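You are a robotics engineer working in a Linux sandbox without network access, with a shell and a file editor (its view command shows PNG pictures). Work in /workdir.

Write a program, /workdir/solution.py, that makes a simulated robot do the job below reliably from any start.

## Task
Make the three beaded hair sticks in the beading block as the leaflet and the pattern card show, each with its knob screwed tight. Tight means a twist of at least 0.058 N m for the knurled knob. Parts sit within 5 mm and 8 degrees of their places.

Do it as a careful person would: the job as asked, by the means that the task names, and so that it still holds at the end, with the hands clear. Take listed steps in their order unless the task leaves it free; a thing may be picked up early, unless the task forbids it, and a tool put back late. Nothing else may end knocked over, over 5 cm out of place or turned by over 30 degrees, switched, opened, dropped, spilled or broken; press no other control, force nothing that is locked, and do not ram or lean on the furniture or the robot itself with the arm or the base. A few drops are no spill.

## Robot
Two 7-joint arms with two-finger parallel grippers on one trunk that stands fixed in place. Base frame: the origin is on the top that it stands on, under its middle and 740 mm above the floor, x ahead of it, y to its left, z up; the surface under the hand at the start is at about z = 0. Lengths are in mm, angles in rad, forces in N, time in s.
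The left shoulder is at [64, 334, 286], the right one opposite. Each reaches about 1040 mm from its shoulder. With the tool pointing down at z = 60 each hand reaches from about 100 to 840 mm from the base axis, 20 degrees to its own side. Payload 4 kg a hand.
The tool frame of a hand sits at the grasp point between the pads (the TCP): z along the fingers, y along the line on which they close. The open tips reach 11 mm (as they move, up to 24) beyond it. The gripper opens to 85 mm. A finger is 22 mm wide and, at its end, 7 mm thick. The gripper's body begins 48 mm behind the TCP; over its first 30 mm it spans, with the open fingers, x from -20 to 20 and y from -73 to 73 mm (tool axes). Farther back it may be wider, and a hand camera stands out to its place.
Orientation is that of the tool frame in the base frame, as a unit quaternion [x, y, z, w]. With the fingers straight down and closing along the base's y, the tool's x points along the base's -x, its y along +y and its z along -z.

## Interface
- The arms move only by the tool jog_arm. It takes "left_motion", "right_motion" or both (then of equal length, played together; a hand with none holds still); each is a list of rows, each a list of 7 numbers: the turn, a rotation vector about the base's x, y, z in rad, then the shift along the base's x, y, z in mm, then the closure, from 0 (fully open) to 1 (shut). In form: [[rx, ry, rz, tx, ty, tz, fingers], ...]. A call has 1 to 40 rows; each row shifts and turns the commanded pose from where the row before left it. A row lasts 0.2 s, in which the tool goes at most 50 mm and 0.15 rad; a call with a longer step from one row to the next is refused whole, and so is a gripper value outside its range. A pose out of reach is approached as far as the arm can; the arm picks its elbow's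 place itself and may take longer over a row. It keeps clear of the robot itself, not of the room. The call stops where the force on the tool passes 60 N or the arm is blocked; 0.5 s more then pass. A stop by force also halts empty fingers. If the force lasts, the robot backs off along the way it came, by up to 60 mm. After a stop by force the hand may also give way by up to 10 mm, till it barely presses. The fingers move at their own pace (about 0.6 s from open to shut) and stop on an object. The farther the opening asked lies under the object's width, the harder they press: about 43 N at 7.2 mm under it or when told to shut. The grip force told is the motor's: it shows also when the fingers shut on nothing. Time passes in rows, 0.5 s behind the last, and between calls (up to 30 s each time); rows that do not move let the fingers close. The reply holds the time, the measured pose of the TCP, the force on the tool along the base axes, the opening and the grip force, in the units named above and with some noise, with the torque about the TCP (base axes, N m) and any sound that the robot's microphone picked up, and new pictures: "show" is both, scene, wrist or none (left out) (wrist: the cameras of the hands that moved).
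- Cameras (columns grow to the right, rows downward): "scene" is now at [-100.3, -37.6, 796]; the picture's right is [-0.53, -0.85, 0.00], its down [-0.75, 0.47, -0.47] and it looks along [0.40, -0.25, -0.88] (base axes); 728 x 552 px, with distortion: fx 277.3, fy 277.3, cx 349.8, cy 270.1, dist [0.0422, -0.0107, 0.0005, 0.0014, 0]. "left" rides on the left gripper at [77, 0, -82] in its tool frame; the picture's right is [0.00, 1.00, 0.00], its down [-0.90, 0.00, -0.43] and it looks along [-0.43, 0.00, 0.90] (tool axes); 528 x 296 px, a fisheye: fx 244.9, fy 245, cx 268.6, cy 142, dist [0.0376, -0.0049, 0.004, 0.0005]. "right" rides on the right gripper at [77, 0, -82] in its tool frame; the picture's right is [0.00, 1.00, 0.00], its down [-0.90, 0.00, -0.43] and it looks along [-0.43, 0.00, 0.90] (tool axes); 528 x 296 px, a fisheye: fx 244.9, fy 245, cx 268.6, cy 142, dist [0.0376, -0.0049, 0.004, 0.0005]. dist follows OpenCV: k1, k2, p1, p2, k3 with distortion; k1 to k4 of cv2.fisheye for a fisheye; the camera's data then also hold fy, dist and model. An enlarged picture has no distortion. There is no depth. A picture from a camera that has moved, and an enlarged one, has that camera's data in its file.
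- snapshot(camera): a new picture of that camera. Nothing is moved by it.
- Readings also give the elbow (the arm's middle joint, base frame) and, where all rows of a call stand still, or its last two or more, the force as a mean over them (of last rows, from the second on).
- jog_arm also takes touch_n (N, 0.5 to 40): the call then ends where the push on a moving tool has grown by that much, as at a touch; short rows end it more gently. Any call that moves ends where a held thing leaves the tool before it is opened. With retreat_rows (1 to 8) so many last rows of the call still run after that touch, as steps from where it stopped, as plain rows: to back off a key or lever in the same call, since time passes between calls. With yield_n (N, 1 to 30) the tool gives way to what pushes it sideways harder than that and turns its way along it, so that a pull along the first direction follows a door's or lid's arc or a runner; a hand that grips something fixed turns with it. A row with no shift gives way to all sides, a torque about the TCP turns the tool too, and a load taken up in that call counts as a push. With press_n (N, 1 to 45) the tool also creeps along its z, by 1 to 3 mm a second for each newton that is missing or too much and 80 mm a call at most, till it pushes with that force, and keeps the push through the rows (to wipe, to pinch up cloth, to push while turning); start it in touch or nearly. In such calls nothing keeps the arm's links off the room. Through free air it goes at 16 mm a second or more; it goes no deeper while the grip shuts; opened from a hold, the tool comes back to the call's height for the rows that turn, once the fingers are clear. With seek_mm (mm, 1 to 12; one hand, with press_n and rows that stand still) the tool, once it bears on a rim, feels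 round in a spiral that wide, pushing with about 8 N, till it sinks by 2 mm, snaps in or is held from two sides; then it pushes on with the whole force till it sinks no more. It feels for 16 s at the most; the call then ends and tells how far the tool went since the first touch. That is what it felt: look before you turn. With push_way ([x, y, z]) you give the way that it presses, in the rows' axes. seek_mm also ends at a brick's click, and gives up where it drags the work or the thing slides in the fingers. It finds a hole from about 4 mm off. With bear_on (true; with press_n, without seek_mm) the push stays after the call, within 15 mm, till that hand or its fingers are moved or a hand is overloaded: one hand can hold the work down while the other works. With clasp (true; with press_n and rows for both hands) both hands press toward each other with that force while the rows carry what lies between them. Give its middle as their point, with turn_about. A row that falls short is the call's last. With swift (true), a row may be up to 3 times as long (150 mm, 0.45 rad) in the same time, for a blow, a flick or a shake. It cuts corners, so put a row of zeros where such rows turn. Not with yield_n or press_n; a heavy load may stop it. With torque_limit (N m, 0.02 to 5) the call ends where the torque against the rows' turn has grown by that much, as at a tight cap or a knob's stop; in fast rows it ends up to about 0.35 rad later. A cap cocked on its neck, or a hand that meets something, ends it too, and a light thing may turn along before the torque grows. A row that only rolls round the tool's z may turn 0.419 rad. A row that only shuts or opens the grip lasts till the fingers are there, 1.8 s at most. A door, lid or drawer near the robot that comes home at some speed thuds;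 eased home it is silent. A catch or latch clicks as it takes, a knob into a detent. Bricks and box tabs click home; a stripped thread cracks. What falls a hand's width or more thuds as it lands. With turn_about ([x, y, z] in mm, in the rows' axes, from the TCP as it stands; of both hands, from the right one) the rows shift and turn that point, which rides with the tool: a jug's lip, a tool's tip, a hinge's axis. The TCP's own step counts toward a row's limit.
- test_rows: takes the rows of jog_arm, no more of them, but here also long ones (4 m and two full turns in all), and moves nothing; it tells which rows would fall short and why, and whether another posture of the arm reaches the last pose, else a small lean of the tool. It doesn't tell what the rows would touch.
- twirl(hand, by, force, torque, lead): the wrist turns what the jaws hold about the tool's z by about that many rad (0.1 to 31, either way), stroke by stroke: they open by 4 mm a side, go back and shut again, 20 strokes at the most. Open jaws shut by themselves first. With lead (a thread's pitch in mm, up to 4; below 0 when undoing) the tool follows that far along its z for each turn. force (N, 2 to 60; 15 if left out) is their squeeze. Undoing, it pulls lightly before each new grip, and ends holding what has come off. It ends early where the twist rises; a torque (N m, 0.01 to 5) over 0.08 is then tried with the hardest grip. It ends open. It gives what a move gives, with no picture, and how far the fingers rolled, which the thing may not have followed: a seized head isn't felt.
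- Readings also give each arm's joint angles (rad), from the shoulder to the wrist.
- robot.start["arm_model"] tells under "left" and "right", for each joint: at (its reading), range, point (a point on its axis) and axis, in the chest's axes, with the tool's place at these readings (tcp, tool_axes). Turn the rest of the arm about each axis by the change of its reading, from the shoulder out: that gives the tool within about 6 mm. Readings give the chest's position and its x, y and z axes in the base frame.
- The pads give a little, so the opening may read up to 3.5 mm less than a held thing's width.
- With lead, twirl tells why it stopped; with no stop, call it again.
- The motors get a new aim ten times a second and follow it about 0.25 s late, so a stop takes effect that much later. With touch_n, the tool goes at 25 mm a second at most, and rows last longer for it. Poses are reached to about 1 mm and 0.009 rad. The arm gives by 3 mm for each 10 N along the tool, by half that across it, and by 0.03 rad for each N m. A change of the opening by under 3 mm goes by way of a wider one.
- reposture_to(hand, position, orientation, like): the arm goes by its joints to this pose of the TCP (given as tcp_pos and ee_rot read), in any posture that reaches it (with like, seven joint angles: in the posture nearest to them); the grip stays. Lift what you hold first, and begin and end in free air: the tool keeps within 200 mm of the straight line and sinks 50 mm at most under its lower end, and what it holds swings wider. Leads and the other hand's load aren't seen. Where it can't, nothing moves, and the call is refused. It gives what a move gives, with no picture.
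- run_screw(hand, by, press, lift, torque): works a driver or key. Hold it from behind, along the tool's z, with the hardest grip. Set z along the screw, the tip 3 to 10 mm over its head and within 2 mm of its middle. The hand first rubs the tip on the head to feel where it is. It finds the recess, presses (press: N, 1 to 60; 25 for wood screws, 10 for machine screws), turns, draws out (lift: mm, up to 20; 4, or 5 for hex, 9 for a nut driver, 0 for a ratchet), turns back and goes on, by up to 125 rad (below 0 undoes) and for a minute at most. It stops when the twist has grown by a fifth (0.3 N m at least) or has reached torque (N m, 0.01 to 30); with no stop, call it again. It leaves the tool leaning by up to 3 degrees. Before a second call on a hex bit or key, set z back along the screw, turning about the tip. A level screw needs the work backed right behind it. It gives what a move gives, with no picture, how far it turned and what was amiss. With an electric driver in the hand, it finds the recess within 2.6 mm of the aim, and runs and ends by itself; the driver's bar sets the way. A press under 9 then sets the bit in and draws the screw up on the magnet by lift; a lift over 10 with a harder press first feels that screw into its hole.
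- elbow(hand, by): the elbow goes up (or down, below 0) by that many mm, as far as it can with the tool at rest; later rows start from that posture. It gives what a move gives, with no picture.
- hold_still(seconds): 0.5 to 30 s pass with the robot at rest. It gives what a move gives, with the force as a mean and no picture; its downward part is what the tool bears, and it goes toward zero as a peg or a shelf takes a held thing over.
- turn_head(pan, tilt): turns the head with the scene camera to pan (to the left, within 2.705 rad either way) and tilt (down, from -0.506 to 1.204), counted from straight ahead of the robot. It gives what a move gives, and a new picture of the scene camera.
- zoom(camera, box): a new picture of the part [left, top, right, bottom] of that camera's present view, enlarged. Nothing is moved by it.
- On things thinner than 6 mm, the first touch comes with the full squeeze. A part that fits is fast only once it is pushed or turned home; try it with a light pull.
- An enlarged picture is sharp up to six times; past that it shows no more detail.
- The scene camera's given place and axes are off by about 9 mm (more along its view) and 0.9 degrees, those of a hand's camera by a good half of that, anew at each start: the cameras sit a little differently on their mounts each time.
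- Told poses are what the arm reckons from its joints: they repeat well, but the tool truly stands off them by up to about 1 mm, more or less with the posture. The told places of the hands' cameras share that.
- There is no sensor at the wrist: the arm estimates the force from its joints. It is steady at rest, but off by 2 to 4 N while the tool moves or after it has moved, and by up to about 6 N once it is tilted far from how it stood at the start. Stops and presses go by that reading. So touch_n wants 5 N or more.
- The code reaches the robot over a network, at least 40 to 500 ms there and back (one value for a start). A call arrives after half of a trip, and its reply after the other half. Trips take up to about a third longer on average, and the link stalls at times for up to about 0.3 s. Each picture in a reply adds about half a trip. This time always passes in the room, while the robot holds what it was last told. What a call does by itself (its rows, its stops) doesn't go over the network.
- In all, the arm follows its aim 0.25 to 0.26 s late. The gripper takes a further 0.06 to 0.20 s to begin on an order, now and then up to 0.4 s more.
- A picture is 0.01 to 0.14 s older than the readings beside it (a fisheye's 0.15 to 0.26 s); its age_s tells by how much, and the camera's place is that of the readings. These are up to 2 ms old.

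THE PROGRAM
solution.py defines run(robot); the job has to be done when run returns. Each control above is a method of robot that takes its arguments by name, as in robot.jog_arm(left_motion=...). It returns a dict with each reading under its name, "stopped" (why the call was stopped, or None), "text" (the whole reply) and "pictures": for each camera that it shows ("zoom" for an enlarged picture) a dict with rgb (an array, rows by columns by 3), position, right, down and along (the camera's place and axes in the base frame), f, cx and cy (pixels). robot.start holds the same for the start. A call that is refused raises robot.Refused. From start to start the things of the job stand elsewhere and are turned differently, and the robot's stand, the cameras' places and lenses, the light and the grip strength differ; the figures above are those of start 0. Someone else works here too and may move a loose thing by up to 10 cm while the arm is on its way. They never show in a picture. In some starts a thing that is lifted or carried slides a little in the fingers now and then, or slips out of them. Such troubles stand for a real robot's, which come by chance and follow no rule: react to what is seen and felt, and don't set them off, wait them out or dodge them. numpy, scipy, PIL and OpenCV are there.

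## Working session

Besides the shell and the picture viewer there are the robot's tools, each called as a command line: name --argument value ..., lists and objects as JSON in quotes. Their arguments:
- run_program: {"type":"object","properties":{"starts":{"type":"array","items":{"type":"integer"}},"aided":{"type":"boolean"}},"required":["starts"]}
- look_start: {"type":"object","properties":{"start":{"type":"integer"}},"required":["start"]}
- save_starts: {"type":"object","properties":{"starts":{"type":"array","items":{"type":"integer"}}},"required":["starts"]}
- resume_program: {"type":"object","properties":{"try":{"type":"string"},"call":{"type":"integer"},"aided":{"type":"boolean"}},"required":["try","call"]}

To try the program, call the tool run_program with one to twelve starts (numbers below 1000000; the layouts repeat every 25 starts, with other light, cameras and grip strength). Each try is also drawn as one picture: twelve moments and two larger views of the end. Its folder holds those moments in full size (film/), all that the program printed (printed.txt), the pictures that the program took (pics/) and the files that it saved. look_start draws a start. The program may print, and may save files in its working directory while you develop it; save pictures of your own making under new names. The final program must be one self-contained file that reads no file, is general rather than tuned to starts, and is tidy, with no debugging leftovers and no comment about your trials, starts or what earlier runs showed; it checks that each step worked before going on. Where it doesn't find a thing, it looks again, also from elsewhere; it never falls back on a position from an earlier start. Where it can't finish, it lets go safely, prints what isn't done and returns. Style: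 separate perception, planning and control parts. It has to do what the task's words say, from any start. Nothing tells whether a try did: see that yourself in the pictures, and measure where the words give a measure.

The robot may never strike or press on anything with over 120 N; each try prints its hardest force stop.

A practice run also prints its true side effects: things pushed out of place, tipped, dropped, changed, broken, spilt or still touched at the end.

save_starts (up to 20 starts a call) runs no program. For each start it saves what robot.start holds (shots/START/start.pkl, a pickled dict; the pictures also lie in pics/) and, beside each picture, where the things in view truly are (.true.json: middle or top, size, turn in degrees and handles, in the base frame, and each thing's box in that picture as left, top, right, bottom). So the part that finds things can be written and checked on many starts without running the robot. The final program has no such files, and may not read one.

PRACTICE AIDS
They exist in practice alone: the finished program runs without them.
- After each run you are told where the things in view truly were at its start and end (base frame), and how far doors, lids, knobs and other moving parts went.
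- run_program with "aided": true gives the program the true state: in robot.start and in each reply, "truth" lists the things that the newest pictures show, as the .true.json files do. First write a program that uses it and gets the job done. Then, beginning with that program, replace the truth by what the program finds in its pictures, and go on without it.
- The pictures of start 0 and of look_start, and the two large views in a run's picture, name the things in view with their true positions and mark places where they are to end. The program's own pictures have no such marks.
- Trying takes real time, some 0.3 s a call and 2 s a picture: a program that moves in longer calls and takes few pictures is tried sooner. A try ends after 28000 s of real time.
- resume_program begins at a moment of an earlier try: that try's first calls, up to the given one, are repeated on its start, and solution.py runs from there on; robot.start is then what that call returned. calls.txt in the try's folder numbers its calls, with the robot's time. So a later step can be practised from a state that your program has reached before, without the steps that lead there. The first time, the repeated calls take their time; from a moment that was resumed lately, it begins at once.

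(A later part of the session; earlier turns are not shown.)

```bash
cd /workdir; ls; ls dev dev/src; wc -l dev/src/*.py
```

```text
dev
pics
runs
shots
solution.py
start0
dev:
base.py
bench0.pkl
bench1.pkl
bench10.pkl
bench11.pkl
bench2.pkl
bench3.pkl
bench4.pkl
bench5.pkl
bench6.pkl
bench7.pkl
bench8.pkl
bench9.pkl
cal12.pkl
cal16.pkl
cal17.pkl
cal6.pkl
cam.py
dist.png
e1.py
e10.py
e11.py
e12.py
e13.py
e14.py
e15.py
e2.py
e3.py
e4.py
e5.py
e6.py
e6b.py
e7.py
e8.py
e9.py
kin.py
kinlib.py
leaf.png
lib.py
m.png
m1.png
m2.png
mk.sh
mock.py
mont.py
o1.txt
src
start0.py
t1.py
t2.py
t3.py
t4.py
t5.py
t6.py
t7.py
t8.py
t9.py
t_b.py
t_c.py
t_cal.py
t_cal2.py
t_g.py
t_hand.py
t_hold.py
t_hold2.py
t_leaf.py
t_m.py
t_rep.py
t_rep2.py
t_s.py
t_st.py
t_sv.py
t_sv2.py
t_tk.py
tmp.py
w_exp.py
w_log.py
w_stop.py
w_survey.py

dev/src:
00_head.py
10_view.py
11_bench.py
12_parts.py
13_model.py
20_planning.py
21_moves.py
30_control.py
40_survey.py
41_job.py
42_build.py
43_run.py
   223 dev/src/00_head.py
   229 dev/src/10_view.py
   257 dev/src/11_bench.py
   256 dev/src/12_parts.py
    81 dev/src/13_model.py
   255 dev/src/20_planning.py
   200 dev/src/21_moves.py
   243 dev/src/30_control.py
   126 dev/src/40_survey.py
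   229 dev/src/41_job.py
   176 dev/src/42_build.py
    57 dev/src/43_run.py
  2332 total
```

```bash
cd /workdir; cat dev/src/00_head.py dev/src/10_view.py dev/src/13_model.py
```

```text
"""Make three beaded hair sticks in the beading block.

The left hand stands the sticks in the block and holds each one while its knob is screwed
on; the right hand threads the beads and turns the knobs.  Lengths are in mm, angles in
rad and places in the robot's base frame.  A pose is a 4 x 4 matrix.
"""
import functools
import heapq
import itertools
import math
import time
from dataclasses import dataclass, field

import cv2
import numpy as np
from scipy.optimize import least_squares, minimize
from scipy.spatial.transform import Rotation


class Trouble(Exception):
    """A step did not work."""


# ======================================================================================
# Geometry
# ======================================================================================

UP = np.array([0.0, 0.0, 1.0])
deg = math.radians
norm = np.linalg.norm
inverse = np.linalg.inv


def unit(vectors):
    return vectors / np.maximum(norm(vectors, axis=-1, keepdims=True), 1e-9)


def wrap(angle, period=2 * math.pi):
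    return (angle + period / 2) % period - period / 2


def heading(angle):
    return np.array([math.cos(angle), math.sin(angle), 0.0])


def azimuth(vector):
    return math.atan2(vector[1], vector[0])


def at_height(point, z):
    return np.array([point[0], point[1], z])


def apart(a, b):
    """Distance of two points as seen from above."""
    return math.hypot(a[0] - b[0], a[1] - b[1])


def frame(place, x=(1.0, 0.0, 0.0), z=UP):
    """The pose at `place` with the given z axis, and its x axis nearest to `x`."""
    z = unit(np.asarray(z, float))
    y = unit(np.cross(z, x))
    result = np.eye(4)
    result[:3] = np.column_stack([np.cross(y, z), y, z, place])
    return result


def moved(pose, shift=(0.0, 0.0, 0.0), turn=(0.0, 0.0, 0.0)):
    """`pose`, shifted and turned about its own origin; both are given in the outer axes."""
    result = pose.copy()
    result[:3, :3] = Rotation.from_rotvec(turn).as_matrix() @ pose[:3, :3]
    result[:3, 3] += shift
    return result


def step_between(start, end):
    """The shift and the turn that take one pose to another."""
    turn = Rotation.from_matrix(end[:3, :3] @ start[:3, :3].T).as_rotvec()
    return end[:3, 3] - start[:3, 3], turn


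def carry(pose, points):
    """Points of a pose's own frame in the outer frame."""
    return np.asarray(points, float) @ pose[:3, :3].T + pose[:3, 3]


def tool_pose(place, facing, lean=0.0):
    """Fingers down, camera towards the azimuth `facing`; `lean` swings the fingers that way."""
    side = heading(facing)
    return frame(place, side * math.cos(lean) + UP * math.sin(lean),
                 side * math.sin(lean) - UP * math.cos(lean))


def between(start, end, shift_step, turn_step):
    """Even steps on the straight way from one pose to another, without the first."""
    shift, turn = step_between(start, end)
    count = max(1, math.ceil(norm(shift) / shift_step), math.ceil(norm(turn) / turn_step))
    return [moved(start, shift * k / count, turn * k / count) for k in range(1, count + 1)]


def backed(pose, distance):
    """A tool pose drawn back along its fingers."""
    return moved(pose, -distance * pose[:3, 2])


def tilt_of(pose):
    return math.acos(min(1.0, max(-1.0, pose[2, 2])))


class Box:
    """A box about a pose, grown all round by `pad`.  With thin sides it is a rod."""

    def __init__(self, pose, half, pad=0.0):
        self.pose, self.half, self.pad = pose, np.asarray(half, float), pad
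        extent = np.abs(pose[:3, :3]) @ self.half + pad
        self.low, self.high = pose[:3, 3] - extent, pose[:3, 3] + extent

    @classmethod
    def spanning(cls, pose, low, high, pad=0.0):
        low, high = np.asarray(low, float), np.asarray(high, float)
        return cls(pose @ frame((low + high) / 2), np.abs(high - low) / 2, pad)

    @classmethod
    def rod(cls, start, end, radius):
        axis = np.subtract(end, start)
        across = np.eye(3)[np.argmin(np.abs(axis))]
        return cls(frame(np.add(start, end) / 2, across, axis), (0, 0, norm(axis) / 2), radius)

    def distance(self, points):
        out = np.abs((points - self.pose[:3, 3]) @ self.pose[:3, :3]) - self.half
        return norm(np.maximum(out, 0), axis=-1) + np.minimum(out.max(axis=-1), 0) - self.pad

    def balls(self, spacing):
        """Rows of x, y, z and radius that fill the box."""
        ticks = [np.linspace(-h, h, math.ceil(2 * h / spacing) + 1) for h in self.half]
        centres = carry(self.pose, list(itertools.product(*ticks)))
        return np.column_stack([centres, np.full(len(centres), self.pad)])


# ======================================================================================
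# The kit
# ======================================================================================

class Shape:
    """A turned or faceted body about its z axis, kept as short pieces of its edges.

    `profile` lists (radius, height) from the bottom up.  Each piece has a middle, a span
    and the normals of the two faces that meet in it; a smooth piece shows only where it
    is on the outline.
    """
    ROUND = 24

    def __init__(self, profile, sides=ROUND, bore=0.0):
        self.sides, self.height = sides, profile[-1][1] - profile[0][1]
        self.radius = max(radius for radius, _ in profile)
        self.is_round = sides == self.ROUND
        self.width = 2 * self.radius * (1 if self.is_round else math.cos(math.pi / sides))
        self.pitch = 2 * math.pi / sides
        self.has_top = not bore
        rings = [self._ring(radius, z, sides) for radius, z in profile]
        bands = [unit(np.cross(np.roll(low, -1, 0) - low, high - low))
                 for low, high in zip(rings, rings[1:])]
        faces = [np.tile(-UP, (sides, 1)), *bands, np.tile(UP, (sides, 1))]
        edges = [(ring, np.roll(ring, -1, 0), below, above, False)
                 for ring, below, above in zip(rings, faces, faces[1:])]
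        edges += [(low, high, np.roll(band, 1, 0), band, self.is_round)
                  for low, high, band in zip(rings, rings[1:], bands)]
        for way in (-1, 1) if bore else ():
            rim = self._ring(bore / 2, way * self.height / 2, self.ROUND)
            face = np.tile(way * UP, (self.ROUND, 1))
            edges.append((rim, np.roll(rim, -1, 0), face, face, False))
        pieces = []
        for start, end, one, other, smooth in edges:
            count = math.ceil(norm(end[0] - start[0]) / 2)
            span = (end - start) / count
            smooth = smooth | (np.sum(one * other, axis=1) > 0.9) & (one is not other)
            pieces += [(start + (k + 0.5) * span, span, one, other, smooth) for k in range(count)]
        self.middles, self.spans, self.one, self.other, self.smooth = (
            np.concatenate(column) for column in zip(*pieces))

    @staticmethod
    def _ring(radius, z, sides):
        angles = (np.arange(sides) + 0.5) * 2 * math.pi / sides
        return np.column_stack([radius * np.cos(angles), radius * np.sin(angles), np.full(sides, z)])

    def edges(self, pose, eye):
        """Middles, spans and weights of the pieces that show from `eye`."""
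        sight = (eye - pose[:3, 3]) @ pose[:3, :3] - self.middles
        one, other = (np.einsum("ij,ij->i", sight, normals) > 0 for normals in (self.one, self.other))
        outline = one != other
        shown = outline | (one & ~self.smooth)
        return (carry(pose, self.middles[shown]), self.spans[shown] @ pose[:3, :3].T,
                np.where(outline[shown], 1.0, 0.8))


def chamfered(radius, height, chamfer):
    half = height / 2
    return [(radius - chamfer, -half), (radius, chamfer - half),
            (radius, half - chamfer), (radius - chamfer, half)]


CUBE = Shape([(9.9, -7), (9.9, 7)], sides=4, bore=5.4)
HEXAGON = Shape([(9, -6), (9, 6)], sides=6, bore=5.4)
BARREL = Shape(chamfered(7.5, 14, 2), bore=5.4)
DISC = Shape(chamfered(9.55, 9, 1.2), bore=5.0)
KNOB = Shape([(7, -7.5), (7, -1.5), (6.7, 2), (6, 4.2), (4.8, 6), (3.1, 7.5)])
KIT = {"red": DISC, "white": DISC, "pink": BARREL, "purple": BARREL, "blue": CUBE,
       "teal": CUBE, "green": HEXAGON, "yellow": HEXAGON, "brass": KNOB}
BEADS_PER_STICK = 4

# A stick, measured along its axis from the middle of its collar.
POINT, COLLAR, TIP = -106.0, 6.0, 62.0
PIN_END = [(1.95, TIP - 1), (1.05, TIP)]
STICK = Shape([(0.8, POINT), (3.5, POINT + 14), (3.5, -COLLAR), (6, -COLLAR), (6, COLLAR),
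               (2, COLLAR), *PIN_END])
THREAD_PITCH, THREAD_RUN = 0.7, 4.2
TIGHT = 0.058

BLOCK_SIZE = np.array([220.0, 44.0, 50.0])
HOLE_SPACING, HOLE_WIDTH, HOLE_DEPTH = 75.0, 8.0, 45.0
HOLES = np.array([(k * HOLE_SPACING, 0, BLOCK_SIZE[2]) for k in (-1, 0, 1)])
MAT_SIZE, MAT_HEIGHT, PEG_SPACING = np.array([250.0, 150.0]), 8.0, 50.0
BOARD_WIDTHS, BOARD_LENGTH = (420, 260), 312


# ======================================================================================
# Perception
# ======================================================================================

class Camera:
    """A lens at a told pose.  `seat`, shared by all pictures of one camera, corrects the pose."""

    def __init__(self, picture, seat, told=None):
        self.told = frame(picture["position"], picture["right"], picture["along"]) if told is None else told
        self.seat = seat
        self.focal = np.array([picture["f"], picture.get("fy", picture["f"])], float)
        self.centre = np.array([picture["cx"], picture["cy"]], float) - 0.5
        self.fisheye = picture.get("model") == "fisheye"
        self.dist = np.array(picture.get("dist", np.zeros(5)), float)
        self.size = np.array(picture["rgb"].shape[1::-1])

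    @property
    def pose(self):
        return self.told @ self.seat

    @property
    def eye(self):
        return self.pose[:3, 3]

    def project(self, points):
        pose, k = self.pose, self.dist
        local = (np.asarray(points, float) - pose[:3, 3]) @ pose[:3, :3]
        flat, depth = local[..., :2], local[..., 2:]
        if self.fisheye:
            radius = np.maximum(norm(flat, axis=-1, keepdims=True), 1e-9)
            angle = np.arctan2(radius, depth)
            flat = flat * angle / radius * np.polyval([*k[::-1], 1], angle ** 2)
        else:
            flat = flat / np.maximum(depth, 1.0)
            if k.any():
                square = np.minimum(np.sum(flat ** 2, axis=-1, keepdims=True), 4.0)
                skew = k[[3, 2]]
                flat = (flat * (np.polyval([k[4], k[1], k[0], 1], square) + 2 * (flat @ skew)[..., None])
                        + skew * square)
        return flat * self.focal + self.centre

    def rays(self, pixels):
        flat = ((np.asarray(pixels, float) - self.centre) / self.focal).reshape(-1, 1, 2)
        undo = cv2.fisheye.undistortPoints if self.fisheye else cv2.undistortPoints
        flat = undo(flat, np.eye(3), self.dist).reshape(np.shape(pixels))
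        return unit(np.concatenate([flat, np.ones_like(flat[..., :1])], -1) @ self.pose[:3, :3].T)

    def on_level(self, pixels, z):
        rays = self.rays(pixels)
        return self.eye + rays * (z - self.eye[2]) / np.minimum(rays[..., 2:], -1e-3)

    def shows(self, points, border=0):
        pixels = self.project(points)
        return np.all((pixels >= border) & (pixels <= self.size - 1 - border), axis=-1)

    def scale(self, point):
        """Pixels to the mm at a point."""
        return norm(self.project(point + self.pose[:3, 0]) - self.project(point))


class View(Camera):
    """A picture, freed of its colour cast."""

    def __init__(self, picture, seat):
        super().__init__(picture, seat)
        rgb = picture["rgb"].astype(np.float32) / 255
        some = rgb[::3, ::3].reshape(-1, 3)
        pale = some[(some.min(1) > 0.8 * some.max(1)) & (some.max(1) > 0.4) & (some.max(1) < 0.98)]
        if len(pale) > 200:
            white = pale[pale.sum(1) >= np.median(pale.sum(1))].mean(0)
            rgb *= white.mean() / white
        self.rgb = rgb
        self._edges = {}

    def sample(self, points):
        """The colours at a grid of points; black where the picture does not reach."""
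        return cv2.remap(self.rgb, self.project(points).astype(np.float32), None, cv2.INTER_LINEAR)

    def edges(self, blur, spread=0.0):
        """How clearly an edge runs through each pixel, as a vector at twice the edge's angle."""
        key = round(max(blur, 0.8), 1), round(spread, 1)
        if key not in self._edges:
            if spread:
                self._edges[key] = cv2.GaussianBlur(self.edges(blur), (0, 0), spread)
            else:
                tones = np.log(cv2.GaussianBlur(self.rgb, (0, 0), key[0]) + 0.08)
                tones = 2 * tones - tones.mean(2, keepdims=True)
                across, down = (cv2.Sobel(tones, -1, *order) * key[0] / 8 for order in ((1, 0), (0, 1)))
                xx, yy, xy = (np.sum(a * b, 2) for a, b in ((across, across), (down, down), (across, down)))
                strength = np.sqrt(xx + yy) + 1e-6
                half = 0.02 + 3 * np.median(strength)
                self._edges[key] = np.dstack([yy - xx, -2 * xy]) / (strength * (strength + half))[..., None]
        return self._edges[key]


def grid(pose, x_range, y_range, step):
    """Points in rows on the xy plane of a pose."""
    x, y = np.meshgrid(*map(np.arange, *zip(x_range, y_range), np.broadcast_to(step, 2)))
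    return carry(pose, np.dstack([x, y, np.zeros_like(x)]))


def smooth(image, sigma):
    return cv2.GaussianBlur(image.astype(np.float32), (0, 0), sigma)


def hsv(rgb):
    """Hue in degrees, saturation and value."""
    return cv2.split(cv2.cvtColor(rgb, cv2.COLOR_RGB2HSV))


def peaks(score, least, spacing):
    """Rows and columns of the local maxima above `least`, highest first."""
    around = cv2.dilate(score, np.ones((2 * spacing + 1,) * 2, np.uint8))
    found = np.argwhere((score >= around) & (score > least))
    return [tuple(at) for at in found[np.argsort(-score[tuple(found.T)])]]


def blobs(mask):
    """Rows and columns of each connected patch of a mask."""
    count, labels, boxes, _ = cv2.connectedComponentsWithStats(mask.astype(np.uint8), connectivity=4)
    for label in range(1, count):
        left, top, width, height, area = boxes[label]
        if area >= 6:
            rows, columns = np.nonzero(labels[top:top + height, left:left + width] == label)
            yield rows + top, columns + left


def ring_kernel(inner, outer, step):
    ticks = np.arange(-math.ceil(outer / step), math.ceil(outer / step) + 1) * step
    radius = np.hypot(*np.meshgrid(ticks, ticks))
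    kernel = ((radius >= inner) & (radius <= outer)).astype(np.float32)
    return kernel / kernel.sum()


def meeting_point(eyes, rays):
    """The point nearest to all rays; the last but one axis counts the rays."""
    across = np.eye(3) - rays[..., :, None] * rays[..., None, :]
    pull = (across @ np.asarray(eyes)[..., None]).sum(-3)
    return np.linalg.solve(across.sum(-3) + 1e-9 * np.eye(3), pull)[..., 0]


# ---- Fitting a known shape to the edges in pictures ----------------------------------

def edge_match(shape, pose, view, edges, shifts=np.zeros((1, 2))):
    """For each shift in the picture: the edge length that is found, and the length looked for."""
    middles, spans, weights = shape.edges(pose, view.eye)
    start, end = view.project([middles - spans / 2, middles + spans / 2])
    x, y = (end - start).T
    length = np.hypot(x, y) + 1e-9
    weights = weights * length / view.scale(pose[:3, 3])
    way = np.column_stack([x * x - y * y, 2 * x * y]) * (weights / length ** 2)[:, None]
    pixels = ((start + end) / 2 + shifts[:, None]).astype(np.float32)
    inside = np.all((pixels[0] >= 0) & (pixels[0] < view.size), axis=1)
    found = cv2.remap(edges, pixels, None, cv2.INTER_LINEAR)
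    return np.einsum("sij,ij->s", found, way), weights[inside].sum()


@dataclass
class Fit:
    shape: Shape
    pose: np.ndarray
    found: float
    sought: float

    @property
    def evidence(self):
        """Edges that show speak for the pose, and those that are missing against it."""
        return self.found - 0.25 * self.sought

    @property
    def quality(self):
        return self.found / max(self.sought, 1.0)

    @property
    def place(self):
        return self.pose[:3, 3]


def sweep(shape, pose, view, reach, at=(0.0, 0.0, 0.0)):
    """The best fit among level shifts of a pose by up to `reach`; `at` is the point that counts."""
    point = carry(pose, at)
    scale = view.scale(point)
    ticks = np.arange(-reach, reach + 0.01, 0.5)
    shifts = np.array([(x, y) for x in ticks for y in ticks if math.hypot(x, y) <= reach]) * scale
    shifts = shifts[np.argsort(norm(shifts, axis=1))]
    found, sought = edge_match(shape, pose, view, view.edges(0.2 * scale, 0.3 * scale), shifts)
    best = np.argmax(found)
    shift = view.on_level(view.project(point) + shifts[best], point[2]) - point
    return Fit(shape, moved(pose, shift), found[best], sought)


def refine(shape, pose, views, freedoms, stiffness=0.0):
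    """The best fit near a pose.

    Each freedom is a shift and a turn of about the size to try; `stiffness` is the evidence
    that one such step has to bring.
    """
    freedoms = np.array([np.concatenate(freedom) for freedom in freedoms], float)
    maps = [view.edges(0.2 * view.scale(pose[:3, 3])) for view in views]

    def fit_at(steps):
        change = steps @ freedoms
        trial = moved(pose, change[:3], change[3:])
        found, sought = zip(*(edge_match(shape, trial, *pair) for pair in zip(views, maps)))
        return Fit(shape, trial, float(np.sum(found)), sum(sought))

    count = len(freedoms)
    best = minimize(lambda steps: stiffness * steps @ steps - fit_at(steps).evidence, np.zeros(count),
                    method="Nelder-Mead",
                    options={"initial_simplex": np.vstack([np.zeros(count), np.eye(count)]),
                             "xatol": 0.04, "fatol": 0.02})
    return fit_at(best.x)


def sliding(*directions):
    return [(0.5 * np.asarray(direction), np.zeros(3)) for direction in directions]


def turning(*axes, by=0.06):
    return [(np.zeros(3), by * np.asarray(axis)) for axis in axes]


def best_of(fits):
    return max(fits, key=lambda fit: fit.evidence)


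LEVEL = sliding((1, 0, 0), (0, 1, 0))


# ---- What is known of the bench ------------------------------------------------------

@dataclass(eq=False)
class Stack:
    """A hole of the block, and what has been built in it."""
    hole: np.ndarray
    wanted: tuple = ()
    standing: bool = False
    beads: int = 0
    capped: bool = False
    tight: bool = False

    @property
    def tip(self):
        return at_height(self.hole, tip_height(self.hole))

    @property
    def bare(self):
        """The length of pin above the beads."""
        return TIP - COLLAR - sum(KIT[colour].height for colour in self.wanted[:self.beads])

    def solids(self):
        """The stick is loose in its hole, so these leave room for its lean."""
        collar = self.tip - (TIP - COLLAR) * UP
        top = self.tip + (6 if self.capped else -6) * UP
        return [Box.rod(self.hole, collar, 8), Box.rod(collar, top, 15)] if self.standing else []

    def undone(self):
        """What is still to do here, in words."""
        beads = [f"the {colour} bead is not on" for colour in self.wanted[self.beads:]]
        return ["it is not in the block"] * (not self.standing) + beads + ["its knob is not tight"] * (not self.tight)


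@dataclass
class Bench:
    block: np.ndarray
    stacks: list = field(default_factory=list)
    boards: list = field(default_factory=list)
    mat: Mat = None
    parts: list = field(default_factory=list)
    sticks: list = field(default_factory=list)
    cradle: list = field(default_factory=list)

    SPAN = (-450, 680), (-320, 300)

    def area(self, step):
        return grid(self.block, *self.SPAN, step)

    def pose(self, x, y, z, facing, lean=0):
        """A tool pose in the block's frame, with its angles in degrees."""
        return self.block @ tool_pose((x, y, z), deg(facing), deg(lean))

    def table(self):
        return Box.spanning(self.block, (-1500, -1500, -100), (1500, 1500, 0))

    def tall_things(self, but=None):
        """What can hide a part.  Until both boards are found, all behind the block may be one."""
        half = BLOCK_SIZE * (0.5, 0.5, 0)
        solids = [Box.spanning(self.block, -half, half + BLOCK_SIZE[2] * UP, pad=0.5),
                  Box.spanning(self.block, (-half[0] - 22, -11, 0), (half[0] + 22, 11, 5), pad=2)]
        solids += [board.box() for board in self.boards]
        if len(self.boards) < 2:
            solids.append(Box.spanning(self.block, (-450, 130, 0), (700, 450, 280)))
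        solids += [solid for stack in self.stacks if stack is not but for solid in stack.solids()]
        solids += [stick.box() for stick in self.sticks if stick is not but]
        return solids + ([] if but in self.sticks and self.in_cradle(but) else self.cradle)

    def in_cradle(self, stick):
        return any(box.distance(carry(stick.pose, (0, 0, POINT / 2))) < 0 for box in self.cradle)

    def obstacles(self, but=None):
        """All that a hand keeps clear of, other than the table and the mat."""
        pegs = [Box.rod(peg - 2 * UP, peg + 2 * UP, 2.5) for peg in (self.mat.pegs if self.mat else ())]
        parts = [part.box() for part in self.parts if part is not but and part.is_sure]
        return self.tall_things(but) + pegs + parts

    def note(self, parts):
        """Add the parts that are not known yet."""
        self.parts += [part for part in parts if all(apart(part.place, known.place) > 14 for known in self.parts)]
```

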